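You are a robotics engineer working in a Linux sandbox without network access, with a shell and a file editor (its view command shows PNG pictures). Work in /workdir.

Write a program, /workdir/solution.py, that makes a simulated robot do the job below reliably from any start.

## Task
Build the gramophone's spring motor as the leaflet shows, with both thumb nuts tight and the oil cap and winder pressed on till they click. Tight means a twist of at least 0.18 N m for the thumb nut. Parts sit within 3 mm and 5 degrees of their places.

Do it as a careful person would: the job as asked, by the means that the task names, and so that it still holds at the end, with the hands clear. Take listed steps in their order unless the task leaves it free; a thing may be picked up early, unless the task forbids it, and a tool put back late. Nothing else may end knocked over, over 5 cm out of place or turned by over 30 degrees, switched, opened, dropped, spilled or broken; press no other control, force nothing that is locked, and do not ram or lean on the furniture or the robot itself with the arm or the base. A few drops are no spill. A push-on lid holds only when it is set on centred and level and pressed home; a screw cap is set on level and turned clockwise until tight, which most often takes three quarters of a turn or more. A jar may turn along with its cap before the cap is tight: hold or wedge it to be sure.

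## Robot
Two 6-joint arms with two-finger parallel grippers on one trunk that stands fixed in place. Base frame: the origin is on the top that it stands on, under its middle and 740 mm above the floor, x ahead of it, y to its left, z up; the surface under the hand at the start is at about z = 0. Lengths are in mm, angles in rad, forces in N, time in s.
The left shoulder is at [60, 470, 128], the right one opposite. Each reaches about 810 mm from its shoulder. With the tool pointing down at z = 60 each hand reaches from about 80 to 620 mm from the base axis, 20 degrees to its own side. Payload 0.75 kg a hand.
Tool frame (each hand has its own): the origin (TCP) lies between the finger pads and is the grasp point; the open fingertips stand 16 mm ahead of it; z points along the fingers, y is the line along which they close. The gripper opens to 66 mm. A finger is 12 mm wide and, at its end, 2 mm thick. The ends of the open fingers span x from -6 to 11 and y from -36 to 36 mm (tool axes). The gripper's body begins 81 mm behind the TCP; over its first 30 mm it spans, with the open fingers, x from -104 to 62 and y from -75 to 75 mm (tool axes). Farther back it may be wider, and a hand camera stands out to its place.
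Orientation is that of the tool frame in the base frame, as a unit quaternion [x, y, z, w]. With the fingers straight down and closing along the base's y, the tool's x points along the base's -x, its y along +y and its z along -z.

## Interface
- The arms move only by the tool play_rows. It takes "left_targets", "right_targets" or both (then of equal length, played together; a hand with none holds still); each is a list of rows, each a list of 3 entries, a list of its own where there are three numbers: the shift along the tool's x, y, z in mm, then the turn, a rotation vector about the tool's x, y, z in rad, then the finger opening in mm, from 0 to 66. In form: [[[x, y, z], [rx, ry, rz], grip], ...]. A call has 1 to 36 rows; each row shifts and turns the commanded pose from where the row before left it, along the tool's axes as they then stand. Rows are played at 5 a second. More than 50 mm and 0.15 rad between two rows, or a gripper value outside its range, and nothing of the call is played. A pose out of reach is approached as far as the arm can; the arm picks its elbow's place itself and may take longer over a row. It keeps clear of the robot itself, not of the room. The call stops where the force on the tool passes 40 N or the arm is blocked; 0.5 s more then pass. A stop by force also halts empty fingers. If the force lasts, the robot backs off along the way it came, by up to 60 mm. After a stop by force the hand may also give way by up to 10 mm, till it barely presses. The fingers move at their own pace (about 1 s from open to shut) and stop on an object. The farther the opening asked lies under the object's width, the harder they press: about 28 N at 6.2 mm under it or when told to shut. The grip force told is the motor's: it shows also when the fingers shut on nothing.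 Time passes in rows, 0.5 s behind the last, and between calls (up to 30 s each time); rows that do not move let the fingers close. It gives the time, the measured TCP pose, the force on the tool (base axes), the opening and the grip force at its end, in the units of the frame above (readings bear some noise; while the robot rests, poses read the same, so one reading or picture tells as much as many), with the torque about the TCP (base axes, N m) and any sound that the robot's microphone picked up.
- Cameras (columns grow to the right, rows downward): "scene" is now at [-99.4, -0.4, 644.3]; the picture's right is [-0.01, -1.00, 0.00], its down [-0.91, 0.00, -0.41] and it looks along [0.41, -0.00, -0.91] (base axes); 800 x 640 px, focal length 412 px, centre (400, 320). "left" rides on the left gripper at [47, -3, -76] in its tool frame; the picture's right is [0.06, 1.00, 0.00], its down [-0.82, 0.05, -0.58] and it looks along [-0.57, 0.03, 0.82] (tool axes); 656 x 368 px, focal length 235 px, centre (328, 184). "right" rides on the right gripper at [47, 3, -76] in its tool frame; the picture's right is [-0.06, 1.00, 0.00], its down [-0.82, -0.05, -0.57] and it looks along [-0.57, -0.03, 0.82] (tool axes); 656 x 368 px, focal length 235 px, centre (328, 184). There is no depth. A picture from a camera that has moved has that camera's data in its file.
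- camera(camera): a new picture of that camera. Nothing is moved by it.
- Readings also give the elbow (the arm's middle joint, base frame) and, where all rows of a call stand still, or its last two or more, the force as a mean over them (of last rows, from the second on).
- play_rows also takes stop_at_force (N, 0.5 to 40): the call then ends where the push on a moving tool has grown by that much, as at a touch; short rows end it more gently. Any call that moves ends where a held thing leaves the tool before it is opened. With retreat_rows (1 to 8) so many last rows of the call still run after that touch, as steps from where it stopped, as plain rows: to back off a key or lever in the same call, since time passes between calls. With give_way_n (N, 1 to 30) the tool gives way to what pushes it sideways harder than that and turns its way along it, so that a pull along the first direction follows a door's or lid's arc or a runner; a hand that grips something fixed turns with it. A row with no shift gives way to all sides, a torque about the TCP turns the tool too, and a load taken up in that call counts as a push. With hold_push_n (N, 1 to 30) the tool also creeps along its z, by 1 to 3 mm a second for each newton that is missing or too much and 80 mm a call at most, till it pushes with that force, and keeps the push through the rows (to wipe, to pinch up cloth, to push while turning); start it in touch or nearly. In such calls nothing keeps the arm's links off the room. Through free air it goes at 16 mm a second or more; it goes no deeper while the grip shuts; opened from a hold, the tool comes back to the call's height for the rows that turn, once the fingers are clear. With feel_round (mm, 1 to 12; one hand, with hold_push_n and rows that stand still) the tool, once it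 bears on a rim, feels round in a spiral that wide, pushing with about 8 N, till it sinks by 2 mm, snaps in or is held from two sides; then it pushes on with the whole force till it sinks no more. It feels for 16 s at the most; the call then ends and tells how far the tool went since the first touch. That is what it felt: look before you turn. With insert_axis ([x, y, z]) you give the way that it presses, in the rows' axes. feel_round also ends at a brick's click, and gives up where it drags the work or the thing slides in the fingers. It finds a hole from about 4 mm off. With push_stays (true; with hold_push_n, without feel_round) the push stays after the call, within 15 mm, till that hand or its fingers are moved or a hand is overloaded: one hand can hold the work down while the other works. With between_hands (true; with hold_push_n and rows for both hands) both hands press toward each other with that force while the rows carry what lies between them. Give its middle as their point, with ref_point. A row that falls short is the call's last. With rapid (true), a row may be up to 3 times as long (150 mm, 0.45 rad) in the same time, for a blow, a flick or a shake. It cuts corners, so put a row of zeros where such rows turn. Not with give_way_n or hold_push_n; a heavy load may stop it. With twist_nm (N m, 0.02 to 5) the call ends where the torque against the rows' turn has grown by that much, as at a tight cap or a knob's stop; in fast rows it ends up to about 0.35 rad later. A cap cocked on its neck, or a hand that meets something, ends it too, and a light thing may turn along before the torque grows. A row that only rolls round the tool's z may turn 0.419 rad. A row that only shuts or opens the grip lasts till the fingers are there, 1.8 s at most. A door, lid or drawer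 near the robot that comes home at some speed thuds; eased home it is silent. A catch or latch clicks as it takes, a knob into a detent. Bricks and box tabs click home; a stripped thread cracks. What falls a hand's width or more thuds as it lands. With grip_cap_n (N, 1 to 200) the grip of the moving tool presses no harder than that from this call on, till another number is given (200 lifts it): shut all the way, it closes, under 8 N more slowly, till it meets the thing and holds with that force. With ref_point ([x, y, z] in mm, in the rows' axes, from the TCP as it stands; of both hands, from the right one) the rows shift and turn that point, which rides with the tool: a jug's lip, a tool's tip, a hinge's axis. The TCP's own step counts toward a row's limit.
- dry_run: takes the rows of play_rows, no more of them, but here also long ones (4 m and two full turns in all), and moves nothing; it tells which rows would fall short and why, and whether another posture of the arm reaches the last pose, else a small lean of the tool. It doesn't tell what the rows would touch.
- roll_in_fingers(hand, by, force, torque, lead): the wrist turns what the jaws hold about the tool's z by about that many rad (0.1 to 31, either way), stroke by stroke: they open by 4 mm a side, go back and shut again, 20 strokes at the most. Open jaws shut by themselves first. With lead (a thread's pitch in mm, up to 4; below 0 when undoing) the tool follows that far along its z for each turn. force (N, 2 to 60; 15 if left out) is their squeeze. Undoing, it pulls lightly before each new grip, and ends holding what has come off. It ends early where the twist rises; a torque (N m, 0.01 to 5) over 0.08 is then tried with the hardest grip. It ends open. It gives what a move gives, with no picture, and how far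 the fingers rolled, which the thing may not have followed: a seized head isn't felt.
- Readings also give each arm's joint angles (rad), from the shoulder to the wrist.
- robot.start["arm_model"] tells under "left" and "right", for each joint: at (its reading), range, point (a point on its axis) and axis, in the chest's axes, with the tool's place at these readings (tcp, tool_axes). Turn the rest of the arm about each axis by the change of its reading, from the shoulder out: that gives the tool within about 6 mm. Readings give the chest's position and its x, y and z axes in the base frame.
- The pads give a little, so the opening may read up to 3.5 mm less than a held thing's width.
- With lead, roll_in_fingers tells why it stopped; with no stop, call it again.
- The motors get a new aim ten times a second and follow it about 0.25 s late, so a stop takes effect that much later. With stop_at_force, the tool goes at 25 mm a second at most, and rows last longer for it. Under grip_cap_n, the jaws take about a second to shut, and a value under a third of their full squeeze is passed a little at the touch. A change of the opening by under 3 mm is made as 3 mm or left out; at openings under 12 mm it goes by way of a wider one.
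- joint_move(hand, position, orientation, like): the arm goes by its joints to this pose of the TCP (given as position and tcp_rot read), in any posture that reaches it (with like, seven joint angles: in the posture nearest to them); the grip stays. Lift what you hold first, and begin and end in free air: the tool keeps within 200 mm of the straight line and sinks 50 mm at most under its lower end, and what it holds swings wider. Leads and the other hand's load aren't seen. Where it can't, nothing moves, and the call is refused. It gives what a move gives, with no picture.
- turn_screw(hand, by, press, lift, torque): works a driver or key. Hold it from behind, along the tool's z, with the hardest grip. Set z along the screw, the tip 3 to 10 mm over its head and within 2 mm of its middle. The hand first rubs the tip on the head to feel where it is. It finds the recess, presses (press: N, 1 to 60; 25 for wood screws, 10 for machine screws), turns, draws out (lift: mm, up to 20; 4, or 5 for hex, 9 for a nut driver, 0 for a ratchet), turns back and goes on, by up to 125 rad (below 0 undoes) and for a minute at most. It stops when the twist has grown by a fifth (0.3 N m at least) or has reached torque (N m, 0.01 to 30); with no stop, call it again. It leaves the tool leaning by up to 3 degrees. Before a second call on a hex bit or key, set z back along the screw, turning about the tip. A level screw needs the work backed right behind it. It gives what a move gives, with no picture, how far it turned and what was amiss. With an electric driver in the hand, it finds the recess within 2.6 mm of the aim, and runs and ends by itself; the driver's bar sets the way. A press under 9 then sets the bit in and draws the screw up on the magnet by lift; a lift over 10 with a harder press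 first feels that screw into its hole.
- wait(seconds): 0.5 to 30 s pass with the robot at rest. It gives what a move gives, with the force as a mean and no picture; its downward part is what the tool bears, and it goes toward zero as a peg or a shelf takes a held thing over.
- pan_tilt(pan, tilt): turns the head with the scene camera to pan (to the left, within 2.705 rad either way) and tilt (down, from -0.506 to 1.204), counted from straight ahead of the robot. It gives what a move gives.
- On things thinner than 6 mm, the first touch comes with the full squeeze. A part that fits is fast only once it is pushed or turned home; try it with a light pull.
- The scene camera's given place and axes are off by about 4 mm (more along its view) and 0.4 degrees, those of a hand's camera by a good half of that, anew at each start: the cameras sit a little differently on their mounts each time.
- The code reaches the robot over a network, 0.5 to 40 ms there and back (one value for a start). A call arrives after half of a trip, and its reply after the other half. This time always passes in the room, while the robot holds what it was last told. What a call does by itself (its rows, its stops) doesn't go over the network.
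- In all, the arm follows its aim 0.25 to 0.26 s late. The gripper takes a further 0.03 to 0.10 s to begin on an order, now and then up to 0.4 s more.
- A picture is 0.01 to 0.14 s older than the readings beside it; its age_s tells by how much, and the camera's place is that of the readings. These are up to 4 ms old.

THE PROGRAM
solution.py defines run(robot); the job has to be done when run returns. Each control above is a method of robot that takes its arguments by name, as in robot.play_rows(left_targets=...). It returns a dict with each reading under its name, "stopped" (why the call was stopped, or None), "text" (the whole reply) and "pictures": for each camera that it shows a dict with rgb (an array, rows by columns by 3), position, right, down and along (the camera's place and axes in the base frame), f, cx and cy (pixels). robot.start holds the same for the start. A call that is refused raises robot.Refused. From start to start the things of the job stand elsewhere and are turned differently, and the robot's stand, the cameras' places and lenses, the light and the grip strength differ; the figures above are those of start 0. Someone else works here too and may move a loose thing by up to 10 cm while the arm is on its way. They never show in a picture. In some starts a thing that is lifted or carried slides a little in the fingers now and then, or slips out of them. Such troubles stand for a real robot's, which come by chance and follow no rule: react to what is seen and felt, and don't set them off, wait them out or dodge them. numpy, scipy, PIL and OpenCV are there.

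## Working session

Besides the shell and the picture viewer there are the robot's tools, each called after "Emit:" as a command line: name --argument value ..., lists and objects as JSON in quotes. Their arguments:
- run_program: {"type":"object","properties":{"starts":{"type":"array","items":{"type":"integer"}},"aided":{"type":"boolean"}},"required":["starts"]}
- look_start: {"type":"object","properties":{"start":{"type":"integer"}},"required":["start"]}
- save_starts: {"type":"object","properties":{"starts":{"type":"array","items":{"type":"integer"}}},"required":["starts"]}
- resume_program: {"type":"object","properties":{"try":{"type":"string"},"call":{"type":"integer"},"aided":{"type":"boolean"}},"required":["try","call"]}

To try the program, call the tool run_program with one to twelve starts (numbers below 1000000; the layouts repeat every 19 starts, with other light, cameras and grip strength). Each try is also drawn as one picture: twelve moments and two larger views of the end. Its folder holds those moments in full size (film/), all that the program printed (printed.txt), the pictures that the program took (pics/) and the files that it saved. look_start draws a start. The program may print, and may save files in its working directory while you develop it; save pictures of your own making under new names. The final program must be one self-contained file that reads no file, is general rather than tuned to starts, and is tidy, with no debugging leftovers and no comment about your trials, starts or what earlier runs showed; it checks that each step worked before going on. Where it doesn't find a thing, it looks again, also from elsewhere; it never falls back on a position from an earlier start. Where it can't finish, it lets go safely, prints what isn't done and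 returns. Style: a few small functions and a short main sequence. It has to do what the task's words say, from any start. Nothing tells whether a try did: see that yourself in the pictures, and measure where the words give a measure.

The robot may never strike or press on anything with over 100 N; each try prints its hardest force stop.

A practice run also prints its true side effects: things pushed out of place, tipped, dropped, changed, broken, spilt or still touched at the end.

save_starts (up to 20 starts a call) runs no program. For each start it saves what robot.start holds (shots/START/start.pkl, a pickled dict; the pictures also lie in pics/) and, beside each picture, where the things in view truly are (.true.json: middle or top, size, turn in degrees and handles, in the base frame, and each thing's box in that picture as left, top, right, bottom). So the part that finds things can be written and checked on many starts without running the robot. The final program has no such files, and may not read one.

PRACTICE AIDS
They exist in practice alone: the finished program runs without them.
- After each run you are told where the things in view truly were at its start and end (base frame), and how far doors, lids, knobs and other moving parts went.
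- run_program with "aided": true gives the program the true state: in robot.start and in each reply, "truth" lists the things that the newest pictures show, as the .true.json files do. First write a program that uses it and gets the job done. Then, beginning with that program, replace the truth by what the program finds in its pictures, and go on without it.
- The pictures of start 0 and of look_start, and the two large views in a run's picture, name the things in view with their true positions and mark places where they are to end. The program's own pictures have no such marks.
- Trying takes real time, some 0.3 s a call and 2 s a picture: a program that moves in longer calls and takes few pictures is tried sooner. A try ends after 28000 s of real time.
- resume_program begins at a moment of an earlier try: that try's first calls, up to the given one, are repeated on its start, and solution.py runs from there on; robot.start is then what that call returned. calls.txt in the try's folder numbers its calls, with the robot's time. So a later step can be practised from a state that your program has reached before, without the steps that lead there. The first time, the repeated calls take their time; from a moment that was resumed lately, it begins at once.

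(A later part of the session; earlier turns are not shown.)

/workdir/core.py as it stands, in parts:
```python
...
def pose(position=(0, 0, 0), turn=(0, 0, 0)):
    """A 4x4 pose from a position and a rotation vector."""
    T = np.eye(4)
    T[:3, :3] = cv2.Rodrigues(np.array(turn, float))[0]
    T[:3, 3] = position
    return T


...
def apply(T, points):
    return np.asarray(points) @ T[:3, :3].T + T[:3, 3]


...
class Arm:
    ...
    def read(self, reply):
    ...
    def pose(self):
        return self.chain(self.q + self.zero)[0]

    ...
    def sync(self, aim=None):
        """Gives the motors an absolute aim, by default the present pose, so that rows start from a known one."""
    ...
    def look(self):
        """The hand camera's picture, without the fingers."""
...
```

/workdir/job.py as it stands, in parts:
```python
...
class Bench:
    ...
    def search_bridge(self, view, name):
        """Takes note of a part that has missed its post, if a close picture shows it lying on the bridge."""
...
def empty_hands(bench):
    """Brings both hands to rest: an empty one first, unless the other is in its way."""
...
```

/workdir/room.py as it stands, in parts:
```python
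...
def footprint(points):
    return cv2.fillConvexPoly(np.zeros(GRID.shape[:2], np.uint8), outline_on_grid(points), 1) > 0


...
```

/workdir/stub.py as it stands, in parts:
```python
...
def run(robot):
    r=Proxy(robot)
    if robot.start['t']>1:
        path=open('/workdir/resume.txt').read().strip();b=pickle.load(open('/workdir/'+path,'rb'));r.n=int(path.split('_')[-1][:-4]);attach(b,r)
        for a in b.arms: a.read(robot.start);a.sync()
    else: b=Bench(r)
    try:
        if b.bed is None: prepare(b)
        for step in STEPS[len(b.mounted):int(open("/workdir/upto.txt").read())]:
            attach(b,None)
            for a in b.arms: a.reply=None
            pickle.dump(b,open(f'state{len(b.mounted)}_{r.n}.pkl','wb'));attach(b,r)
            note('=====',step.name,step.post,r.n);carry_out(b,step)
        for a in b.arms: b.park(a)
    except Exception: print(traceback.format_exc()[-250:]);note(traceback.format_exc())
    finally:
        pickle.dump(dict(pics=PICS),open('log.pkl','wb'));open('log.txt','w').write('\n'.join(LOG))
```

```bash
cd /workdir && sed -n 480,940p job.py
```

```text
    tools = [pose(place, Z * (heading(place - giver.shoulder) + skew - heading(giver.hold[2, :2]))) @ inv(giver.hold)
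             for place in MEETING_PLACES * [1, -giver.sign, 1] for skew in giver.sign * np.array([0.35, -0.35, 0, 0.7, -0.7])]
    for tool in sorted(tools, key=lambda tool: not clearance(maps, apply(tool, backed_off))):
        if bench.go(giver, tool, tool @ pose(-Z * 60)):
            giver.settle(tool, lateral=5, vertical=5)
            giver.sync()
            return check_hold(giver)
    raise Setback("the hands can't meet")


def hand_over(bench, giver, takers):
    """Has the other hand take a part that was taken lying from above. Gives that hand's arm."""
    taker = bench.other(giver)
    bench.park(taker)
    present(bench, giver)
    fingers = np.vstack([hand_points(giver.opening) + shift for shift in (0, 2 * X, 3 * Z)])
    thing = Thing(giver.held, giver.pose @ giver.hold, 1)
    _, tool = reach_for(bench, thing, [taker], takers, others=apply(giver.pose, fingers))
    giver.sync()
    check_hold(giver)
    note('giver', (giver.pose @ giver.hold)[:3, 3] - thing.pose[:3, 3])  #dev
    seen = sight(taker, thing._replace(pose=giver.pose @ giver.hold), 15)
    close_on(taker, seen, following(tool, thing, seen))
    giver.read(taker.reply); note('giver', (giver.pose @ giver.hold)[:3, 3] - thing.pose[:3, 3], true_hold(taker))  #dev
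    giver.held = None
    giver.set_grip(giver.opening + 20)
    giver.move(giver.pose @ pose(-Z * 60), step=15)
    bench.park(giver)
    check_hold(taker)
    return taker


def resting_places(bench, arm, takers, avoid):
    """Poses in which the held part can be set down on the table for one of the takers, the best first."""
    maps, hand = bench.obstacles(), hand_points(min(66, arm.opening + 16))
    free = cv2.distanceTransform(np.uint8(maps[0] < 0), cv2.DIST_L2, 5) * CELL
    spots = [spot for spot in GRID[::5, ::5].reshape(-1, 3) if 100 < spot[0] < 350 and abs(spot[1]) < 300
             and norm(spot - avoid) > 80 and any(within_reach(taker, hand_down(spot, 0)) for taker in takers)]
    spots.sort(key=lambda spot: (norm(spot - bench.bed[:3, 3]) + abs(spot[1])) / 15 - min(free[cells(spot)], 45))
    for spot in spots:
        for turn in (0, 0.5, -0.5, 1, -1, 1.3, -1.3, 1.57, -1.57, 1.9, -1.9, 2.3, -2.3):
            T = pose(spot, Z * (heading(spot - arm.shoulder) + turn - yaw_of(arm.rest @ inv(arm.hold)))) @ arm.rest
            tool = T @ inv(arm.hold)
            if within_reach(arm, tool) and clearance(maps, apply(T, skin(arm.held))) > 3 and clearance(maps, apply(tool, hand)) > 2:
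                settled = T if arm.held in SIDE_GRIPS or upright(T) else pose(spot)
                for _, later in ranked_grasps(Thing(arm.held, settled, 1), takers, takers, maps)[:1]:
                    if fit_to_mount(inv(later) @ settled) or fit_to_hand_over(arm.held, inv(later) @ settled):
                        yield T


def set_aside(bench, arm, takers, avoid=np.zeros(3)):
    """Sets the held part down on the table, where one of the takers can get it."""
    for T in resting_places(bench, arm, takers, avoid):
        thing, tool = Thing(arm.held, T, 1), T @ inv(arm.hold)
        if bench.go(arm, moved(tool, Z * 25), tool):
            note('set aside', arm.held, T[:3, 3])  #dev
            check_hold(arm)
            arm.settle(moved(tool, Z * 12), lateral=4, vertical=4)
            arm.move(moved(tool, -Z * 5), step=4)
            note('   down', (arm.pose @ arm.hold)[:3, 3], arm.force)  #dev
            arm.sync()
            bench.forget(thing)
            bench.loose.append(thing)
            return let_go(bench, arm)
    raise Setback(f"there is no room to set the {arm.held} down")


def empty_hand(bench, arm):
    """Brings a hand to rest with nothing left in it."""
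    arm.sync()
    if holds(arm):
        bench.rise(arm, 30)
        set_aside(bench, arm, bench.arms)
    else:
        arm.held = None
        arm.set_grip(max(arm.grip, arm.opening + 12))
        hemmed_in = arm.pose[2, 3] < TRAVEL_HEIGHT - 10 or norm(gap(arm.pose, bench.other(arm).pose)[:3]) < 70
        bench.rise(arm, 30 * hemmed_in)
    bench.park(arm)


def empty_hands(bench):
    """Brings both hands to rest: an empty one first, unless the other is in its way."""
    first, second = sorted(bench.arms, key=holds)
    try:
        empty_hand(bench, first)
    except Setback:
        empty_hand(bench, second)
        empty_hand(bench, first)
    else:
        empty_hand(bench, second)


# ---------------------------------------------------------------- mounting

def true_hold(arm):  #dev
    m = middle(arm.held, arm.pose @ arm.hold)  #dev
    ts = [t for t in PICS[-1]['truth'] or [] if t['name'] == arm.held]  #dev
    return min([(np.round(t['centre'] - m).tolist(), t['tilt']) for t in ts], key=lambda e: norm(e[0]), default=None)  #dev
def where(tag, arm, post):  #dev
    note(tag, gap(post, arm.pose @ arm.hold) * [1, 1, 1, 57, 57, 57], 'F', arm.force, arm.opening)  #dev
def over(arm, post, z):
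    """The tool's pose that has the held part on the axis of a post, with its underside at height z."""
    return moved(post, Z * z) @ inv(arm.hold)


def height_of(arm):
    return (arm.pose @ arm.hold)[2, 3]


def go_over(bench, arm, step):
    """Brings the hand over a step's post, fingers across the row. Gives the pose of the post's foot."""
    yaws = [np.pi / 2] if step.name == "motor bridge" else [np.pi / 2, -np.pi / 2]
    for post in sorted((bench.seat(step, yaw, 0) for yaw in yaws), key=lambda post: -arm.sign * over(arm, post, 0)[1, 0]):
        if bench.go(arm, over(arm, post, POSTS[step.post, 2] + 14), over(arm, post, step.seat)):
            return post
    raise Setback("there is no way to the post")


def sight_post(bench, view, step, post):
    """The pose of a post's foot as a hand's camera has it."""
    bed, found = bench.fit_bed(view, [4, 4, 3, 0.01, 0.01, 0.02])
    shift = apply(bed, POSTS[step.post]) - apply(bench.bed, POSTS[step.post])
    note('bed', found, shift, np.degrees(gap(bench.bed, bed)[5]))  #dev
    if found < 0.5:
        raise Setback("the motor bed isn't where it was seen")
    return moved(post, shift * [1, 1, 0], Z * gap(bench.bed, bed)[5])


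def line_up(bench, arm, step):
    """Carries the held part over its post and sights both. Gives the poses of the post's foot and of the part in the hand."""
    post = go_over(bench, arm, step)
    check_hold(arm)
    view = arm.look()
    score, T = relocate(view, step.name, arm.pose @ arm.hold, 8)
    note('in hand', score, twist_of(inv(arm.pose) @ T @ inv(arm.hold)) * [1, 1, 1, 57, 57, 57], true_hold(arm))  #dev
    seen = inv(arm.pose) @ T if score > (0.3 if step.name == "motor bridge" else 0.4) else arm.hold
    if step.name == "rubber cushion" and (score < 0.43 or not -3 < gap(arm.hold, seen)[0] < 2.4):
        raise Setback("it has shifted in the fingers")
    # A small part's slide along the fingers looks the same as one across them, so it is met halfway.
    arm.hold = seen if step.name == "motor bridge" else moved(arm.hold, X * gap(arm.hold, seen)[0] / 2)
    view.hide(silhouette(view, apply(T, CLOUDS[step.name]))[:, 0])
    return sight_post(bench, view, step, post), seen


def revisit(bench, arm, step):
    """Brings an empty hand back over a step's post. Gives the pose of the post's foot."""
    arm.hold = inv(hand_down(Z * TOP_GRIPS[step.name][0], 0) @ pose(-PAD))
    arm.grip = opening_for(step.name, arm.hold)
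    post = go_over(bench, arm, step)
    return sight_post(bench, arm.look(), step, post)


def on_axis(arm, post):
    return norm(gap(post, arm.pose @ arm.hold)[:2]) < 7


def feel_way(arm, post):
    """Has a part that is held up on its post feel round for the way down."""
    arm.push(4, 0.4, feel_round=5)
    arm.sync()
    check_hold(arm)
    if not on_axis(arm, post):
        raise Setback(f"the {arm.held} slid off its post")


def check_in_hand(arm, seen):
    """Checks that the held part hasn't been pushed aside or tipped in the fingers since it was seen there."""
    score, T = relocate(arm.look(), arm.held, arm.pose @ arm.hold, 8)
    note('on axis', arm.held, score, (inv(arm.pose) @ T - seen)[:2, 3], true_hold(arm))  #dev
    if score > 0.45 and norm(gap(seen, inv(arm.pose) @ T)[:2]) > (1.3 if arm.held == "rubber cushion" else 3.5):
        arm.hold = moved(arm.hold, X * gap(arm.hold, inv(arm.pose) @ T)[0])
        raise Setback(f"the {arm.held} was pushed aside by its post")


def thread(arm, post, top):
    """Gets the post's tip into the held part's hole."""
    depth = 3 if arm.held == "thumb nut" else 6
    for _ in range(2):
        arm.move(over(arm, post, top + 4), step=5)
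        arm.settle(over(arm, post, top + 4), arm.hold[:3, 3])
        where('near', arm, post)  #dev
        arm.sink(height_of(arm) - top + 9)
        where('sunk', arm, post)  #dev
        if height_of(arm) > top - max(depth, 5):
            feel_way(arm, post)
            where('felt', arm, post)  #dev
        if height_of(arm) < top - depth:
            return
    raise Setback(f"the {arm.held} doesn't go onto its post")


def lower(arm, post, seat):
    """Lowers the held part along its post in stages, feeling for the way where it is held up."""
    for _ in range(6):
        goal = max(height_of(arm) - 25, seat - 3)
        arm.move(over(arm, post, goal), step=8)
        where('lowered', arm, post)  #dev
        if height_of(arm) > goal + 7:
            arm.sync()
            feel_way(arm, post)
        elif goal < seat:
            break
    arm.sync()


def press(bench, arm, forces):
    """Presses down harder and harder until something snaps."""
    for force in forces:
        if not bench.snapped():
            arm.push(force, 2.4)
    arm.sync()


def put_on(bench, arm, step):
    """Puts the held part on its post and lets go of it. Gives the pose of the post's foot."""
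    post, seen = line_up(bench, arm, step)
    thread(arm, post, POSTS[step.post, 2])
    check_in_hand(arm, seen)
    try:
        if step.name != "thumb nut":
            lower(arm, post, step.seat)
        if step.name in PRESS_POINTS:
            press(bench, arm, (14, 22, 30))
    except Setback:
        if on_axis(arm, post):
            let_go(bench, arm)
        raise
    let_go(bench, arm)
    return post


def on_post(view, step, post):
    """Whether a close picture shows a step's part on its post."""
    seat = moved(post, Z * step.seat)
    score, T = refine(view, step.name, match(view, step.name, seat, 5)[1])
    note('mounted', step.name, score, gap(seat, T)[:2], [(t['centre'], t['tilt']) for t in PICS[-1]['truth'] or [] if t['name'] == step.name and norm(t['centre'] - seat[:3, 3]) < 60])  #dev
    return score > LEAST_SCORES.get(step.name, 0.22)


def regrip(arm, post, height, force):
    """Winds the open hand back and takes the nut anew, with the wrist's axis on the post and the fingertips at a height."""
    width = TOP_GRIPS["thumb nut"][1]
    arm.set_grip(width + 10)
    arm.roll(arm.sign * arm.aim[5] - STROKE / 2)
    tool = hand_down(apply(post, Z * (height + 16)), yaw_of(arm.pose))
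    if arm.pose[2, 3] > tool[2, 3] + 10:
        arm.move(moved(tool, Z * 22))
        arm.settle(moved(tool, Z * 22), PAD * Z, lateral=1.5, vertical=4)
        arm.move(tool, step=8)
    arm.settle(tool, PAD * Z, lateral=0.8, vertical=2)
    arm.set_grip(0, force)
    if abs(arm.opening - width) > 2.5:
        raise Setback("the fingers didn't get the thumb nut")


def tighten(arm, post, seat):
    """Runs a nut down its thread with a light grip, then draws it tight in small steps with a firm one."""
    torques = [0]
    for stroke in range(14):
        regrip(arm, post, seat + max(3, 5 - stroke), 12)
        if not arm.roll(STROKE, twist_nm=0.08):
            note('   free', arm.torque)  #dev
            continue
        regrip(arm, post, seat + 3, 200)
        width = arm.opening
        for _ in range(10):
            arm.roll(0.09)
            torques.append(arm.torque)
            if np.mean(sorted(torques)[-2:]) > NUT_TORQUE:
                note('   twist', stroke, torques, arm.opening, gap(post, arm.pose)[:3])  #dev
                return
            if arm.opening < width - 0.7:  # the fingers are rolling off the nut
                break
    raise Setback("it doesn't get tight")


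def press_with_tips(bench, arm, step, post):
    """Presses a part home with the tips of the shut fingers."""
    tip = hand_down(apply(post, Z * (step.seat + PRESS_POINTS[step.name])), yaw_of(arm.pose)) @ pose([-4, 0, -16])
    arm.set_grip(0)
    arm.move(moved(tip, Z * 14), step=10)
    arm.settle(moved(tip, Z * 8), PAD)
    press(bench, arm, (5, 20, 32))
    if not bench.snapped():
        raise Setback("it doesn't click")


def make_fast(bench, arm, step, post):
    """Tightens a nut, or presses on what hasn't clicked yet."""
    if step.name == "thumb nut":
        tighten(arm, post, step.seat)
        let_go(bench, arm)
    elif step.name in PRESS_POINTS and not bench.snapped():
        press_with_tips(bench, arm, step, post)
        bench.rise(arm, 30)


# ---------------------------------------------------------------- the job

def calibrate(bench):
    """Calibrates both arms and their cameras by looking at the bed from many sides."""
    calibration = Calibration(bench.arms, bench.bed)
    for arm in bench.arms:
        nearer = 0.6 * max(0, -arm.sign * bench.bed[1, 3])
        for x, y, z, yaw, pitch in BED_VIEWS:
            place = bench.bed[:3, 3] + [x, arm.sign * (y + nearer), z]
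            if bench.go(arm, hand_down(place, arm.sign * yaw) @ pose(turn=-Y * pitch)):
                calibration.add(arm)
                bench.rise(arm)
        bench.park(arm)
    calibration.polish()
    calibration.polish()
    note('calib', [calibration.count(a) for a in bench.arms], np.std(calibration.misses(calibration.x)), twist_of(calibration.bed) * [1, 1, 1, 57, 57, 57])  #dev
    if min(calibration.count(arm) for arm in bench.arms) < 4:
        raise Setback("the hands' cameras can't make out the motor bed")
    return calibration.bed


def prepare(bench):
    """Finds the bed, and calibrates both arms and all three cameras by it."""
    for arm in bench.arms:
        arm.sync()
        bench.park(arm)
        arm.find_fingers()
    view = bench.overview()
    view.camera = true_camera(view, bench.arms)
    for arm in bench.arms:
        arm.elbow_room = table_edge(view, arm.sign) - abs(arm.shoulder[1]) - 55
    bench.bed = find_bed(view)[1]
    seen, _ = bench.fit_bed(view, [5, 5, 2, 0.002, 0.002, 0.01])
    bench.bed = calibrate(bench)
    correction = bench.bed @ inv(seen)
    bench.scene_camera, bench.feet = correction @ view.camera, [apply(correction, foot) for foot in bench.feet]
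    note('scene', gap(seen, bench.bed) * [1, 1, 1, 57, 57, 57])  #dev


def peer_at(bench, spot):
    """Has the nearer hand's camera take stock of the parts around a spot on the table."""
    for arm in sorted(bench.arms, key=lambda arm: norm(spot - arm.shoulder)):
        for yaw in heading(spot - arm.shoulder) + np.array([0, 0.8, -0.8, 1.6, -1.6]):
            tool = hand_down(spot + Z * 170, yaw) @ pose(turn=Y * 0.25)
            if bench.go(arm, moved(tool, pose(turn=Z * yaw)[:3, 0] * -40)):
                view = arm.look()
                view.maps = evidence(view)
                found = [ranked for ranked in bench.spot_parts(view) if ranked[0].score > 0.42]
                note('peer', spot, [(r[0].name, r[0].pose[:3, 3].round(), round(r[0].score, 2)) for r in found], [t['centre'] for t in PICS[-1]['truth'] or [] if t['name'] == STEPS[len(bench.mounted)].name])  #dev
                bench.close_ups = found + bench.close_ups
                bench.glimpses = [t for t in find_bridge(view, bench.fixed, bench.levels) if t.score > 0.45]
                bench.park(arm)
                return [thing.name for thing in [ranked[0] for ranked in found] + bench.glimpses]
    return []


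def find(bench, step):
    """The loose part for a step; None if it is hidden. What the scene camera doesn't show, the hands' cameras search for."""
    def candidates():
        bench.survey()
        return [thing for thing in bench.loose if thing.name == step.name and thing.score > 0.33]

    def preference(thing):
        """First one that lies in the way on the bridge, then one that is seen clearly, then one on the post's side."""
        return thing.pose[2, 3] > BRIDGE_TOP - 2, thing.pose[1, 3] * np.sign(POSTS[step.post, 1]) + 2000 * min(thing.score, 0.5)

    things = candidates()
    if not things:
        doubtful = [thing.pose[:3, 3] * [1, 1, 0] for thing in bench.unknown + bench.loose if 0.25 < thing.score < 0.5]
        any(step.name in peer_at(bench, spot) for spot in doubtful[:3] + list(SEARCH_SPOTS))
        things = candidates()
    return max(things, key=preference, default=None)


def move_away(bench, things):
    """Sets the first of the things that a hand can get at down elsewhere."""
    for thing in things:
        try:
            arm = pick_up(bench, thing, bench.arms, [])
        except NoRoom:
            continue
        bench.shifted.append(thing.name)
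        return set_aside(bench, arm, bench.arms, avoid=thing.pose[:3, 3])
    bench.close_ups, bench.shifted = [], []
    raise Setback("it can't be seen or got at")


def fetch(bench, step, failed):
    """Gets a step's part into a hand that can mount it and gives that arm; None if this took it only a stage further."""
    thing, takers = find(bench, step), bench.arms_for(step)
    others = [other for other in bench.loose if other is not thing and other.name in SMALL_PARTS and other.score > 0.33]
    if thing is None:
        others = [other for other in others if other.name not in bench.shifted]
        return move_away(bench, sorted(others, key=lambda other: -np.prod(np.ptp(CLOUDS[other.name], axis=0))))
    try:
        arm = pick_up(bench, thing, takers, failed)
    except NoRoom:
        note('NO ROOM', thing.name, thing.pose[:3, 3], thing.score)  #dev
        if thing.score < 0.5 and thing.name in SMALL_PARTS and not bench.seen_close(thing):
            bench.rule_out(thing)
            peer_at(bench, thing.pose[:3, 3] * [1, 1, 0])
            return None
        return move_away(bench, sorted((o for o in others if distance(o, thing) < 130), key=lambda o: distance(o, thing)))
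    if fit_to_hand_over(arm.held, arm.hold):
        arm = hand_over(bench, arm, takers)
    if arm in takers and fit_to_mount(arm.hold):
        return arm
    return set_aside(bench, arm, takers)


def carry_out(bench, step):
    """Fetches a step's part, mounts it and makes it fast. After a setback it takes stock and goes on from there."""
    failed, mounter, trouble = [], None, None
    for arm in bench.arms:
        arm.sounds = ""
    for _ in range(20):
        try:
            if trouble:
                empty_hands(bench)
            if mounter:
                bench.survey()
                post = revisit(bench, mounter, step)
            else:
                mounter = fetch(bench, step, failed)
                if not mounter:
                    continue
                post = put_on(bench, mounter, step)
            view = mounter.look()
            if not on_post(view, step, post):
                bench.search_bridge(view, step.name)
                mounter = None
                raise Setback("it isn't on its post")
            make_fast(bench, mounter, step, post)
            bench.mounted.append(Thing(step.name, moved(post, Z * step.seat), 1))
            return
        except Setback as setback:
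            note('SETBACK', setback)  #dev
            print(f"Setback with the {step.name}: {setback}")
            trouble = setback
    raise Setback(f"{step.name} on post {step.post + 1}: {trouble or 'it never got into the right hand'}")


def withdraw(bench):
    """Sets down whatever is still held and takes both hands clear."""
    try:
        empty_hands(bench)
    except (Setback, bench.robot.Refused) as trouble:
        print("The hands aren't at rest:", trouble)


def run(robot):
    bench = Bench(robot)
    try:
        prepare(bench)
        for step in STEPS:
            carry_out(bench, step)
        print("The spring motor is built.")
    except (Setback, robot.Refused) as trouble:
        print("Stopped:", trouble)
        print("Not done:", ", ".join(f"{step.name} on post {step.post + 1}" for step in STEPS[len(bench.mounted):]))
    withdraw(bench)
```

```bash
cd /workdir && ls runs/043_start164 runs/038_start139 runs/042_start164; cat runs/042_start164/printed.txt; sed -n 505,530p runs/042_start164/calls.txt | cut -c1-160; echo ...; sed -n 605,625p runs/042_start164/calls.txt | cut -c1-160
```

```text
runs/038_start139:
calls.txt
film
film.png
log.pkl
log.txt
pics
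printed.txt
solution.py
state0_119.pkl
state10_562.pkl
state11_799.pkl
state12_924.pkl
state13_1014.pkl
state14_1052.pkl
state1_154.pkl
state2_213.pkl
state3_254.pkl
state4_295.pkl
state5_331.pkl
state6_371.pkl
state7_404.pkl
state8_448.pkl
state9_494.pkl

runs/042_start164:
calls.txt
film
film.png
pics
printed.txt
solution.py

runs/043_start164:
calls.txt
film
film.png
log.pkl
log.txt
pics
printed.txt
solution.py
state0_119.pkl
state1_151.pkl
state2_186.pkl
state3_222.pkl
state4_254.pkl
state5_288.pkl
state6_381.pkl
state7_416.pkl
state8_450.pkl
state9_489.pkl
Setback with the rubber cushion: stopped in row 2 (left hand): the held thing left the tool; the commanded pose is now the measured one
Setback with the rubber cushion: it isn't on its post
Setback with the rubber cushion: stopped in row 4 (left hand): the held thing left the tool; the commanded pose is now the measured one
Setback with the rubber cushion: it isn't on its post
Setback with the rubber cushion: it isn't on its post
Setback with the rubber cushion: the winder isn't where it was seen
Setback with the rubber cushion: it can't be seen or got at
Setback with the rubber cushion: it can't be seen or got at
Setback with the rubber cushion: it can't be seen or got at
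Stopped: rubber cushion on post 6: it can't be seen or got at
Not done: rubber cushion on post 6, thumb nut on post 1, thumb nut on post 6, winder on post 2, turntable hub on post 4, oil cap on post 5
505 518.2 s camera
506 519.9 s dry_run
507 523.7 s play_rows
508 524.4 s joint_move
509 525.3 s play_rows
510 525.3 s camera
511 525.4 s camera
512 526.3 s joint_move
513 527.2 s play_rows
514 528.1 s play_rows
515 528.8 s play_rows
516 528.9 s dry_run
517 532.6 s play_rows
518 533.3 s joint_move
519 534.0 s play_rows
520 534.7 s joint_move
521 535.6 s play_rows
522 536.4 s play_rows
523 537.1 s play_rows
524 537.1 s camera
525 539.0 s dry_run
526 541.7 s play_rows
527 542.4 s joint_move
528 543.6 s play_rows
529 543.6 s camera
530 545.1 s play_rows
...
605 617.8 s dry_run
606 619.1 s play_rows
607 619.8 s joint_move
608 620.7 s play_rows
609 620.7 s camera
610 621.9 s play_rows
611 623.7 s play_rows
612 623.7 s camera
613 625.5 s play_rows
614 626.2 s joint_move
615 627.1 s play_rows
616 628.0 s play_rows
617 629.0 s play_rows
618 629.0 s camera
619 629.9 s joint_move
620 630.8 s play_rows
621 631.5 s play_rows
622 632.2 s play_rows
623 632.3 s dry_run
624 636.0 s play_rows
625 636.7 s joint_move
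```

```bash
cd /workdir && cat room.py; cat g4.py; cat lg.sh
```

```text
from parts import *

# ---------------------------------------------------------------- the table top

CELL = 3.0
GRID = np.stack(np.meshgrid(np.arange(-150, 760, CELL), np.arange(-660, 660, CELL), [0], indexing="ij"), -1)[:, :, 0]
TABLE = (GRID[..., 0] > -50) & (abs(GRID[..., 1]) < 520) & (GRID[..., 0] < np.where(abs(GRID[..., 1] - 60) < 460, 640, 550))
BOARD_TOP, REST_TOP, BRIDGE_TOP = 12, 22, 69
LEAFLET = np.array([[x, y, 2.1 * x] for x in (0, 130) for y in (-215, 215)])


def cells(points):
    """The indices of the points' cells in a map of the table."""
    at = np.clip(np.int32((points[..., :2] - GRID[0, 0, :2]) / CELL + 0.5), 0, np.array(GRID.shape[:2]) - 1)
    return at[..., 0], at[..., 1]


def disc(radius):
    return cv2.getStructuringElement(cv2.MORPH_ELLIPSE, (2 * int(radius) + 1,) * 2)


def outline_on_grid(points):
    return cv2.convexHull(np.stack(cells(points)[::-1], -1))


def footprint(points):
    return cv2.fillConvexPoly(np.zeros(GRID.shape[:2], np.uint8), outline_on_grid(points), 1) > 0


def from_above(view, image, z=0):
    return view.sample(np.float32(image), view.pixels(GRID + Z * z))


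def patches(mask, least_area):
    """The patches of a map once its gaps are closed and its thin streaks gone, the largest first."""
    mask = cv2.morphologyEx(cv2.morphologyEx(np.uint8(mask), cv2.MORPH_CLOSE, disc(2)), cv2.MORPH_OPEN, disc(2))
    _, labels, stats, _ = cv2.connectedComponentsWithStats(mask)
    areas = stats[1:, cv2.CC_STAT_AREA] * CELL ** 2
    return [labels == i + 1 for i in np.argsort(-areas) if areas[i] > least_area]


def base_plate(arm, z):
    """The corners of the octagon that an arm stands on, from its front round its inner side."""
    angles = arm.sign * np.radians(22.5 - 45 * np.arange(8))
    return 108.2 * np.c_[np.cos(angles), np.sin(angles), 0 * angles] + [*arm.shoulder[:2], z]


def robot_feet(arms):
    """The solids of the camera's pole and of the arms' bases."""
    pole = np.vstack([ring(33, 0), ring(33, 120), ring(30, 300) - 90 * X])
    base = drum("dark", 70, 0, 120)[1], block("dark", 65, 66, 0, 60)[1] - 140 * X
    plates = [np.vstack([base_plate(arm, 0), base_plate(arm, 12)]) for arm in arms]
    return [drum("dark", 48, 0, 50)[1], pole] + plates + [piece + arm.shoulder * [1, 1, 0] for arm in arms for piece in base]


def true_camera(view, arms):
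    """The scene camera's pose, corrected by the edges of the arms' base plates."""
    edges = np.vstack([line(*base_plate(arm, z)[i:i + 2], -arm.sign, 3.0) for arm in arms for i, z in enumerate((12, 0, 0, 0))])
    T, _, found = fit(view, np.eye(4), lambda eye: edges, [6, 6, 6, 0.002, 0.002, 0.008], (8, 6, 4, 3, 2, 2))
    note('plates', found, twist_of(T) * [1, 1, 1, 57, 57, 57])  #dev
    return inv(T) @ view.camera if found > 0.6 else view.camera


def height_map(solids):
    heights = np.zeros(GRID.shape[:2], np.float32)
    for solid in sorted(solids, key=lambda points: points[:, 2].max()):
        cv2.fillConvexPoly(heights, outline_on_grid(solid), float(solid[:, 2].max()))
    return heights


def find_leaflet(view):
    """The score and pose of the leaflet's bottom edge: a long straight line with paper behind it and none before."""
    paper = view.maps["paper"] + view.maps["steel"] - view.maps["dark"]
    found = []
    for yaw in np.arange(-0.35, 0.36, 0.015):
        points = apply(pose(turn=Z * yaw), GRID[GRID[:, 0, 0] > 280])
        strips = cv2.blur(view.sample(np.clip(paper, 0, 2), view.pixels(points)), (int(420 / CELL), 1))
        rise = cv2.filter2D(strips, -1, np.r_[[-1 / 14] * 7, [1 / 14] * 7], borderType=cv2.BORDER_REPLICATE)
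        _, score, _, (column, row) = cv2.minMaxLoc(rise[:90])
        found.append((score, pose(points[row, column], Z * yaw)))
    return best(found)


def fixtures(feet, leaflet):
    """Heights of the robot's own feet and of the leaflet, which leans back."""
    behind, aside, _ = np.moveaxis(apply(inv(leaflet), GRID) + 6 * X, -1, 0)
    return np.maximum(np.minimum(height_map(feet), 120), np.float32(np.clip(2.1 * behind, 0, 270) * (abs(aside) < 220)))


def table_edge(view, side):
    """How far out the table top reaches on one side; a wall may stand there."""
    ys = np.arange(500, 800, CELL)
    points = np.stack(np.meshgrid(np.arange(120, 560, 10), side * ys, [0]), -1)[:, :, 0]
    is_table = np.percentile(view.sample(view.maps["table"], view.pixels(points)), 85, axis=1) > 0.4
    return max(550, ys[np.cumsum(is_table - 0.5).argmax()])


def ledges(view, fixed, bed):
    """The level at which a part would stand on each cell: on the table, on wood or on the bed."""
    wood, green = (from_above(view, view.maps[material], BOARD_TOP) > 0.4 for material in ("wood", "green"))
    levels = np.zeros(GRID.shape[:2], np.float32)
    plate = footprint(apply(bed, CLOUDS["motor bed"]))
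    for patch in patches((wood | green) & TABLE & (fixed == 0) & ~plate, 3000):
        if (patch & wood).sum() * CELL ** 2 > 1200:
            levels[footprint(cv2.boxPoints(cv2.minAreaRect(np.float32(GRID[patch][:, :2]))))] = BOARD_TOP
    levels[plate] = PLATE_TOP
    return levels


def bed_solids(bed):
    return [apply(bed, LABEL)] + [apply(bed, drum("mirror", 3, PLATE_TOP - top, 0)[1] + [x, y, top]) for x, y, top in POSTS]


def find_bridge(view, fixed, levels):
    """The bridge, from the long green patch that it makes."""
    found = []
    for patch in patches((from_above(view, view.maps["green"], 27) > 0.4) & TABLE & (fixed == 0), 2500)[:2]:
        centre = GRID[patch].mean(0) + 27 * Z
        yaw = heading(np.linalg.svd(GRID[patch] - centre + 27 * Z, full_matrices=False)[2][0])
        level = {0: 0, BOARD_TOP: REST_TOP}.get(np.median(levels[patch]), PLATE_TOP)
        for turn in (yaw, yaw + np.pi):
            T = locate(view, "motor bridge", view.pixels(centre), 25, level, yaws=[turn])[1]
            found.append(refine(view, "motor bridge", T))
    return [Thing("motor bridge", T, score) for score, T in sorted(found, key=lambda f: -f[0])[:1]]


def level_at(view, levels, spot):
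    """The level on which a part at a spot stands; that is the board's only if wood shows around it."""
    around = view.pixels(ring(28, BOARD_TOP) + spot * [1, 1, 0])[None]
    wood, table = (view.sample(np.float32(view.maps[material]), around).sum() for material in ("wood", "table"))
    level = levels[cells(spot)]
    return 0 if level == BOARD_TOP and wood < 0.8 * table else level


def identify(view, pixel, reach, levels, names, doubt=0.1):
    """Each of the named parts as it would best explain the picture near a pixel, the best first."""
    def rated(name, score, T):
        level = apply(T, CLOUDS[name])[:, 2].min()
        afloat = abs(level_at(view, levels, middle(name, T)) - level) > 2
        return Thing(name, T, score - doubt * sum([afloat, level > BOARD_TOP + 2, upright(T) == (name == "winder")]))

    things = []
    for level in 0, BOARD_TOP, PLATE_TOP, BRIDGE_TOP:
        near = levels[cells(ground(view, pixel, max(level, 15)) + ring(25, 0))]
        for name in names if level in (0, *near) else ():
            for tilt in [0] + TILTS.get(name, []):
                things.append(rated(name, *locate(view, name, pixel, reach, level, tilt)))
    things.sort(key=lambda thing: -thing.score)
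    things[:4] = [rated(thing.name, *refine_widely(view, thing.name, thing.pose)) for thing in things[:4]]
    return sorted(things, key=lambda thing: -thing.score)


def sightings(view, fixed, levels, solids, names):
    """Every spot that stands out from the table, and isn't one of the known solids, with what it could be."""
    spots, scale = ground(view, pixel_grid(view)), view.f / view.camera[2, 3]
    open_table = (TABLE & (cv2.dilate(fixed, disc(1)) == 0))[cells(spots)]
    open_table &= norm(spots - view.camera[:3, 3], axis=-1) < 2.2 * view.camera[2, 3]
    level = cv2.dilate(levels, disc(4))[cells(ground(view, pixel_grid(view), 10))]
    plain = (level == BOARD_TOP) * view.maps["wood"] + (level >= PLATE_TOP) * view.maps["plate"]
    odd = np.float32(view.maps["odd"] * (1 - plain) * open_table)

    def rule_out(image, points):
        hull = silhouette(view, points)
        cv2.polylines(cv2.fillConvexPoly(image, hull, 0), [hull], True, 0, int(12 * scale) + 1)

    for solid in solids:
        rule_out(odd, solid)
    odd = cv2.morphologyEx(odd, cv2.MORPH_OPEN, disc(0.5 + 3.5 * scale))
    odd = (cv2.GaussianBlur(odd, (0, 0), 3 * scale) + 0.2 * cv2.GaussianBlur(odd, (0, 0), 12 * scale)) * (odd > 0.15)
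    found = []
    for _ in range(120):
        _, peak, _, pixel = cv2.minMaxLoc(odd)
        if peak < 0.24:
            break
        cv2.circle(odd, pixel, int(15 * scale), 0, -1)
        found.append(identify(view, np.array(pixel, float), 18, levels, names))
        if found[-1][0].score > 0.45:
            rule_out(odd, apply(found[-1][0].pose, CLOUDS[found[-1][0].name]))
    return sorted(found, key=lambda ranked: -ranked[0].score)


def distance(a, b):
    return norm((middle(a.name, a.pose) - middle(b.name, b.pose))[:2])


def share_out(found, names):
    """Gives each named part the spot that suits it best. Of two sightings of one spot, the earlier counts."""
    spots = []
    for ranked in found:
        if all(distance(ranked[0], kept[0]) > 6 + min(abs(CLOUDS[kept[0].name][:, 0]).max(), 16) for kept in spots):
            spots.append(ranked)
    choices = [[next(thing for thing in ranked if thing.name == name) for name in names] for ranked in spots]
    gains = [[thing.score - 0.5 * (ranked[0].score - thing.score) for thing in row] for ranked, row in zip(spots, choices)]
    gains = np.maximum(np.reshape(gains, (len(spots), len(names))) - 0.12, 0)
    given = {i: choices[i][j] for i, j in zip(*linear_sum_assignment(-gains)) if gains[i, j] > 0}
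    return list(given.values()), [ranked[0] for i, ranked in enumerate(spots) if i not in given and ranked[0].score > 0.35]
import sys,glob,cv2,numpy as np
run=sys.argv[1];cols=int(sys.argv[2]);out=[]
for i in sys.argv[3:]:
    f=glob.glob(f'runs/{run}/pics/{int(i):03d}_*.png')[0]
    t=cv2.resize(cv2.imread(f)[40:230,228:428],None,fx=1.5,fy=1.5,interpolation=cv2.INTER_CUBIC);t=np.uint8(255*(t/255.)**0.65)
    cv2.putText(t,i,(4,16),0,.6,(0,255,255),2);out.append(t)
while len(out)%cols: out.append(out[0]*0)
cv2.imwrite('w/m.png',np.vstack([np.hstack(out[i:i+cols]) for i in range(0,len(out),cols)]))
sed -n "$2,$3p" runs/$1/log.txt | sed -e 's/  */ /g;s/np.float64//g;s/array//g' | cut -c1-${4:-150} | tr '\n' '|' | sed 's/| #/#/g' | tr '|' '\n'; echo ----
```

```bash
cd /workdir && echo runs/043_start164/state8_450.pkl > resume.txt && echo 10 > upto.txt && cp stub.py solution.py
```

```text
(no output)
```

Emit:
resume_program --try "042_start164" --call 523 --aided true

```text
start 164: the program ran to its end; ended at 673 s after 117 calls; force stops 0; side effects: none; picture: runs/044_start164/film.png
truly, at the start (base frame, mm): fibre wheel middle [484.0, 301.0, 19.0], turned 157.0 degrees; spring barrel middle [93.0, 254.0, 13.0], turned -56.0 degrees; brass wheel middle [9.0, 250.0, 20.0], turned -20.0 degrees; ratchet middle [155.0, 329.0, 8.0], turned -138.0 degrees; governor middle [198.0, 428.0, 20.0], turned 38.0 degrees; motor bridge middle [287.0, -231.0, 27.0], turned -92.0 degrees; pillar middle [153.0, -301.0, 21.0], turned 100.0 degrees; rubber cushion middle [422.0, -291.0, 5.0], turned 156.0 degrees; pillar middle [81.0, -5.0, 21.0], turned -23.0 degrees; rubber cushion middle [390.0, 48.0, 5.0], turned 51.0 degrees; turntable hub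 middle [127.0, -161.0, 9.0], turned -4.0 degrees; thumb nut middle [313.0, 155.0, 7.0], turned 7.0 degrees; thumb nut middle [296.0, -63.0, 7.0], turned 76.0 degrees; oil cap middle [182.0, -140.0, 9.0], turned -54.0 degrees; winder middle [54.0, -247.0, 9.0], turned 123.0 degrees; leaflet middle [534.0, -1.0, 133.0], turned -95.0 degrees
truly, at the end (base frame, mm): fibre wheel middle [200.0, 27.0, 37.0], turned 8.0 degrees; spring barrel middle [200.0, 95.0, 31.0], turned -72.0 degrees; brass wheel middle [200.0, 59.0, 38.0], turned -6.0 degrees; governor middle [201.0, 0.0, 38.0], turned -23.0 degrees; motor bridge middle [200.0, 50.0, 65.0], turned -90.0 degrees; pillar middle [200.0, -40.0, 39.0], turned 129.0 degrees; rubber cushion middle [200.0, -40.0, 74.0], turned -36.0 degrees; pillar middle [200.0, 140.0, 39.0], turned -37.0 degrees; rubber cushion middle [200.0, 140.0, 74.0], turned -23.0 degrees; turntable hub middle [127.0, -161.0, 9.0], turned -4.0 degrees; thumb nut middle [313.0, 155.0, 7.0], turned 7.0 degrees; thumb nut middle [296.0, -63.0, 7.0], turned 76.0 degrees; oil cap middle [182.0, -140.0, 9.0], turned -54.0 degrees; winder middle [54.0, -247.0, 9.0], turned 123.0 degrees; wheel board middle [280.0, 295.0, 13.0], turned -90.0 degrees; bridge rest middle [287.0, -231.0, 11.0], turned -92.0 degrees
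```

```bash
cd /workdir && cat runs/044_start164/printed.txt; ./lg.sh 044_start164 1 200 170
```

```text
===== rubber cushion 0 452
survey 9 [] []
reach rubber cushion left [126. 170.1 9.8] yaw -245.74 lean 8.59 room 3#0
inspect rubber cushion [ -1.4 8.4 -0. -0. 0. 176.3] ['rubber ~10:0.86', 'rubber ~28:0.54', 'rubber -0:0.35', 'rubber 18:0.22']
reach rubber cushion left [124.5 178.5 9.8] yaw -59.92 lean 8.59 room 2#1
inspect rubber cushion [-0.2 0.4 0. -0. 0. -1.4] ['rubber ~10:0.90', 'rubber ~28:0.52', 'rubber -0:0.32', 'oil cap0:0.24']#2
sight 0.92 [ 0.1 -0. 0. 0. ]#3
sight 0.89 [0.1 0. 0. 0. ]
closed 17.6 16.0 16 [ 9.2 1.2 12.8]
set aside rubber cushion [315. 3. 6.5]
 down [316.3 1.7 4.6] [-2.2 2. 5.2]
survey 9 [] [('winder', ([247., 323.]))]
reach rubber cushion left [316.2 4.2 0. ] yaw -60.0 lean 0.0 room 4#4
inspect rubber cushion [-0.5 0.3 -0. 0. 0. 0. ] ['rubber -0:0.97', 'rubber ~10:0.51', 'oil cap0:0.39', 'oil cap~8:0.32']#5
sight 0.94 [ 0.1 -0.2 0. 0. ]
 push 3 [318.3 1.8 16.6] [0.7 0.2 2.2] 
table at 0.92#6
sight 0.92 [ 0.1 -0.5 0. 0. ]
closed 16.3 15.2 16 [ 2.8 0.1 18.1]#7
in hand 0.52 [-2.1 0.4 -0. -0. -0. 0. ] ([-0.0, -4.0, -0.0], 179)
bed 0.81 [ 0.3 -0.1 0.4] -0.12
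near [-0.5 -0.1 93.6 -0.3 0.1 -0.2] F [ 1.3 -3. 0.2] 16.3
sunk [-0.3 1.1 80.1 1.6 0.5 -0.2] F [-0.9 1.4 -0.7] 17.2#8
on axis rubber cushion 0.57 [ 0.1 -0.1] ([0.0, -3.0, 0.0], 179)
lowered [ 0.2 0.1 68.6 -0.1 -0.1 0.1] F [-0.4 2.4 13.7] 17.8#9
mounted rubber cushion 0.75 [ 0.2 -1.1] [([200.0, 140.0, 74.0], 180)]
===== rubber cushion 5 523
survey 7 [] [('winder', ([247., 323.]))]
reach rubber cushion right [ 423.5 -289.9 -0. ] yaw -75.0 lean 0.0 room 4#10
inspect rubber cushion [-1.7 0.3 0. 0. 0. 0. ] ['rubber -0:0.99', 'rubber ~10:0.50', 'thumb n-0:0.34', 'oil cap0:0.33']#11
sight 0.99 [ 0.1 -0.2 0. 0. ]
 push 3 [ 424. -293.8 17.3] [2.2 0.3 7.6] 
table at 1.42#12
sight 0.96 [ 0.2 -0.1 0. 0. ]
closed 17.2 16.0 16 [ 3.6 0.2 20.3]#13
in hand 0.66 [1.2 0.1 0. 0. 0. 0. ] ([-1.0, -3.0, 1.0], 0)
bed 1.0 [0.2 0.4 0.2] 0.03
near [-0.4 -0.2 93.4 -0.2 0. 0. ] F [ 0.3 -0.9 0.7] 17.2
sunk [-0.4 0.8 81.5 -1.2 0.2 0.1] F [-0.5 0.3 0.5] 17.6#14
on axis rubber cushion 0.65 [-0.3 -0.2] ([-0.0, -2.0, 1.0], 0)
lowered [-0.1 0.5 69. 0.3 -0. -0.1] F [1.5 4.7 1.8] 18.9#15
mounted rubber cushion 0.8 [-0.3 0.3] [([200.0, -40.0, 74.0], 0)]
----
```

```bash
cd /workdir && python3 - <<'E'
s=open('stub.py').read()
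s=s.replace("""        for a in b.arms: a.read(robot.start);a.sync()
""","""        for a in b.arms: a.read(robot.start);a.sync()
        if os.path.exists('/workdir/hook.py'): exec(open('/workdir/hook.py').read())
""")
open('stub.py','w').write(s)
E
cp stub.py solution.py
cat > hook.py <<'E'
_a=min(b.arms,key=lambda a:norm(a.pose[:3,3]-b.bed[:3,3]))
b.levels[footprint(apply(b.mounted[-1].pose if b.mounted[-1].name=='motor bridge' else b.mounted[7].pose, CLOUDS['motor bridge']))]=BRIDGE_TOP
b.search_bridge(_a.look(),'rubber cushion')
empty_hands(b)
E
```

```text
(no output)
```

Emit:
resume_program --try "042_start164" --call 617 --aided true

```text
start 164: the program crashed; ended at 630 s after 2 calls; force stops 0; side effects: none; picture: runs/045_start164/film.png
truly, at the start (base frame, mm): fibre wheel middle [484.0, 301.0, 19.0], turned 157.0 degrees; spring barrel middle [93.0, 254.0, 13.0], turned -56.0 degrees; brass wheel middle [9.0, 250.0, 20.0], turned -20.0 degrees; ratchet middle [155.0, 329.0, 8.0], turned -138.0 degrees; governor middle [198.0, 428.0, 20.0], turned 38.0 degrees; motor bridge middle [287.0, -231.0, 27.0], turned -92.0 degrees; pillar middle [153.0, -301.0, 21.0], turned 100.0 degrees; rubber cushion middle [422.0, -291.0, 5.0], turned 156.0 degrees; pillar middle [81.0, -5.0, 21.0], turned -23.0 degrees; rubber cushion middle [390.0, 48.0, 5.0], turned 51.0 degrees; turntable hub middle [127.0, -161.0, 9.0], turned -4.0 degrees; thumb nut middle [313.0, 155.0, 7.0], turned 7.0 degrees; thumb nut middle [296.0, -63.0, 7.0], turned 76.0 degrees; oil cap middle [182.0, -140.0, 9.0], turned -54.0 degrees; winder middle [54.0, -247.0, 9.0], turned 123.0 degrees; leaflet middle [534.0, -1.0, 133.0], turned -95.0 degrees
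truly, at the end (base frame, mm): fibre wheel middle [200.0, 27.0, 37.0], turned 8.0 degrees; spring barrel middle [200.0, 95.0, 31.0], turned -72.0 degrees; brass wheel middle [200.0, 59.0, 38.0], turned -6.0 degrees; governor middle [201.0, 0.0, 38.0], turned -23.0 degrees; motor bridge middle [200.0, 50.0, 65.0], turned -90.0 degrees; pillar middle [200.0, -40.0, 39.0], turned 129.0 degrees; rubber cushion middle [422.0, -291.0, 5.0], turned 156.0 degrees; pillar middle [200.0, 140.0, 39.0], turned -38.0 degrees; rubber cushion middle [199.0, 153.0, 74.0], turned -114.0 degrees; turntable hub middle [127.0, -161.0, 9.0], turned -4.0 degrees; thumb nut middle [313.0, 155.0, 7.0], turned 7.0 degrees; thumb nut middle [296.0, -63.0, 7.0], turned 76.0 degrees; oil cap middle [182.0, -140.0, 9.0], turned -54.0 degrees; winder middle [54.0, -247.0, 9.0], turned 123.0 degrees; motor bed middle [200.0, 50.0, 48.0], turned -90.0 degrees; wheel board middle [280.0, 295.0, 13.0], turned -90.0 degrees
Traceback (most recent call last):
  File "solution.py", line 18, in run
    if os.path.exists('/workdir/hook.py'): exec(open('/workdir/hook.py').read())
                                           ~~~~^^^^^^^^^^^^^^^^^^^^^^^^^^^^^^^^^
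  File "<string>", line 1, in <module>
  File "<string>", line 1, in <lambda>
NameError: name 'b' is not defined
```

```bash
cd /workdir && sed -i "s|exec(open('/workdir/hook.py').read())|exec(open('/workdir/hook.py').read(),dict(globals(),b=b))|" stub.py && cp stub.py solution.py
```

```text
(no output)
```

Emit:
resume_program --try "042_start164" --call 617 --aided true

```text
start 164: the program ran to its end; ended at 717 s after 92 calls; force stops 0; side effects: none; picture: runs/046_start164/film.png
truly, at the start (base frame, mm): fibre wheel middle [484.0, 301.0, 19.0], turned 157.0 degrees; spring barrel middle [93.0, 254.0, 13.0], turned -56.0 degrees; brass wheel middle [9.0, 250.0, 20.0], turned -20.0 degrees; ratchet middle [155.0, 329.0, 8.0], turned -138.0 degrees; governor middle [198.0, 428.0, 20.0], turned 38.0 degrees; motor bridge middle [287.0, -231.0, 27.0], turned -92.0 degrees; pillar middle [153.0, -301.0, 21.0], turned 100.0 degrees; rubber cushion middle [422.0, -291.0, 5.0], turned 156.0 degrees; pillar middle [81.0, -5.0, 21.0], turned -23.0 degrees; rubber cushion middle [390.0, 48.0, 5.0], turned 51.0 degrees; turntable hub middle [127.0, -161.0, 9.0], turned -4.0 degrees; thumb nut middle [313.0, 155.0, 7.0], turned 7.0 degrees; thumb nut middle [296.0, -63.0, 7.0], turned 76.0 degrees; oil cap middle [182.0, -140.0, 9.0], turned -54.0 degrees; winder middle [54.0, -247.0, 9.0], turned 123.0 degrees; leaflet middle [534.0, -1.0, 133.0], turned -95.0 degrees
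truly, at the end (base frame, mm): fibre wheel middle [200.0, 27.0, 37.0], turned 8.0 degrees; spring barrel middle [200.0, 95.0, 31.0], turned -72.0 degrees; brass wheel middle [200.0, 59.0, 38.0], turned -6.0 degrees; governor middle [201.0, 0.0, 38.0], turned -23.0 degrees; motor bridge middle [200.0, 51.0, 65.0], turned -90.0 degrees; pillar middle [200.0, -40.0, 39.0], turned 129.0 degrees; rubber cushion middle [200.0, -40.0, 74.0], turned -115.0 degrees; pillar middle [200.0, 140.0, 39.0], turned -38.0 degrees; rubber cushion middle [200.0, 140.0, 74.0], turned -129.0 degrees; turntable hub middle [127.0, -161.0, 9.0], turned -4.0 degrees; thumb nut middle [313.0, 155.0, 7.0], turned 7.0 degrees; thumb nut middle [296.0, -63.0, 7.0], turned 76.0 degrees; oil cap middle [182.0, -140.0, 9.0], turned -54.0 degrees; winder middle [54.0, -247.0, 9.0], turned 123.0 degrees; wheel board middle [280.0, 295.0, 13.0], turned -90.0 degrees; bridge rest middle [287.0, -231.0, 11.0], turned -92.0 degrees
```

```bash
cd /workdir && cat runs/046_start164/printed.txt; ./lg.sh 046_start164 1 200 170
```

```text
 #0
stray rubber cushion 0.88 [198.9 154.9 69. ] 1.0
===== rubber cushion 0 465
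survey 8 [] []
reach rubber cushion left [198.8 154.8 69. ] yaw -75.0 lean 0.0 room 4#1
inspect rubber cushion [-0.1 -0.2 0. 0. 0. 0. ] ['rubber 69:0.85', 'thumb n-0:0.47', 'thumb n18:0.46', 'rubber ~79:0.45']#2
sight 0.85 [0.2 0.1 0. 0. ]#3
sight 0.84 [-0.1 -0.5 0. 0. ]
closed 17.4 16.0 16 [ 2.9 -0.8 18.6]#4
in hand 0.55 [-1.1 0.1 -0. -0. 0. -0. ] ([-0.0, -2.0, 1.0], 0)
bed 0.75 [ 0.5 -0.3 0.4] -0.15
near [-0.4 0.1 93.7 0.2 -0. 0. ] F [-0.5 -1.7 2.3] 17.4
sunk [-0.4 0.9 81.4 1.5 0.7 -0.2] F [ 0.8 -1.9 3.7] 18.5#5
on axis rubber cushion 0.64 [0.1 0.3] ([0.0, -1.0, 1.0], 1)
lowered [-0. -0.7 66.9 -0. 0.1 0.2] F [-0.5 -0.3 10. ] 18.9#6
mounted rubber cushion 0.74 [ 0. -0.4] [([200.0, 140.0, 74.0], 0)]
===== rubber cushion 5 493
survey 9 [] []
reach rubber cushion right [ 423.5 -290.4 -0. ] yaw 15.0 lean 0.0 room 4#7
inspect rubber cushion [-1.6 1. 0. 0. 0. 0. ] ['rubber -0:0.98', 'rubber ~10:0.49', 'thumb n-0:0.33', 'oil cap0:0.31']#8
sight 0.98 [0.4 0.1 0. 0. ]
 push 3 [ 425.6 -288.5 17.2] [2.6 1.1 5.3] 
table at 1.42#9
sight 0.95 [0.2 0. 0. 0. ]
closed 17.2 15.1 16 [ 3.7 0.1 19.5]#10
in hand 0.6 [ 1.1 0.1 -0. 0. -0. -0. ] ([-0.0, -2.0, 1.0], 0)
bed 0.99 [0.3 0.4 0.4] 0.07
near [-0.6 0.1 93.9 -0. -0.2 -0.3] F [0.8 0.7 0.3] 16.3
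sunk [ 0. 0.3 81.5 -1.2 0. -0.1] F [ 0.4 -0.2 1.9] 17.4#11
on axis rubber cushion 0.65 [-0.1 0.1] ([-1.0, -2.0, 1.0], 1)
lowered [-0.3 0.3 68.1 0.1 0.1 -0.3] F [0.7 5.7 7.4] 18.0#12
mounted rubber cushion 0.81 [-0.7 0. ] [([200.0, -40.0, 74.0], 0)]
----
```

```bash
cd /workdir && cat runs/037_start139/printed.txt; ls runs/037_start139/pics | tail -75 | grep png | tr '\n' ' '; wc -l runs/037_start139/calls.txt; grep -n camera runs/037_start139/calls.txt | awk -F: '{print NR": "$2}' | sed -n 85,125p | tr '\n' ';'
```

```text
Setback with the rubber cushion: it isn't on its post
Setback with the rubber cushion: it can't be seen or got at
Setback with the rubber cushion: it can't be seen or got at
Setback with the rubber cushion: it can't be seen or got at
Stopped: rubber cushion on post 6: it can't be seen or got at
Not done: rubber cushion on post 6, thumb nut on post 1, thumb nut on post 6, winder on post 2, turntable hub on post 4, oil cap on post 5
676_left.png 685_right.png 690_scene.png 695_left.png 697_left.png 699_left.png 726_scene.png 731_left.png 740_right.png 749_left.png 759_right.png 768_left.png 777_right.png 786_left.png 796_right.png 805_left.png 814_right.png 819_scene.png 824_left.png 826_left.png 831_left.png 857_scene.png 862_left.png 871_left.png 880_left.png 889_right.png 899_left.png 908_right.png 917_left.png 926_right.png 936_left.png 945_right.png 954_left.png 963_right.png 968_scene.png 973_right.png 975_right.png 981_right.png 2867 runs/037_start139/calls.txt
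85: 491 530.1 s camera;86: 496 539.8 s camera;87: 498 541.3 s camera;88: 506 548.4 s camera;89: 514 556.1 s camera;90: 527 582.3 s camera;91: 533 587.1 s camera;92: 546 598.7 s camera;93: 551 606.4 s camera;94: 560 617.9 s camera;95: 569 630.2 s camera;96: 578 642.8 s camera;97: 587 655.1 s camera;98: 596 665.2 s camera;99: 605 676.4 s camera;100: 614 686.6 s camera;101: 623 697.3 s camera;102: 632 706.2 s camera;103: 641 715.6 s camera;104: 646 720.1 s camera;105: 651 732.4 s camera;106: 653 734.0 s camera;107: 655 735.6 s camera;108: 681 764.0 s camera;109: 686 772.7 s camera;110: 695 784.6 s camera;111: 704 797.6 s camera;112: 713 808.9 s camera;113: 722 819.0 s camera;114: 731 830.1 s camera;115: 740 841.5 s camera;116: 749 852.4 s camera;117: 758 861.9 s camera;118: 767 870.9 s camera;119: 772 875.8 s camera;120: 777 884.5 s camera;121: 779 886.0 s camera;122: 784 891.0 s camera;123: 810 917.0 s camera;124: 815 925.6 s camera;125: 824 939.3 s camera;
```

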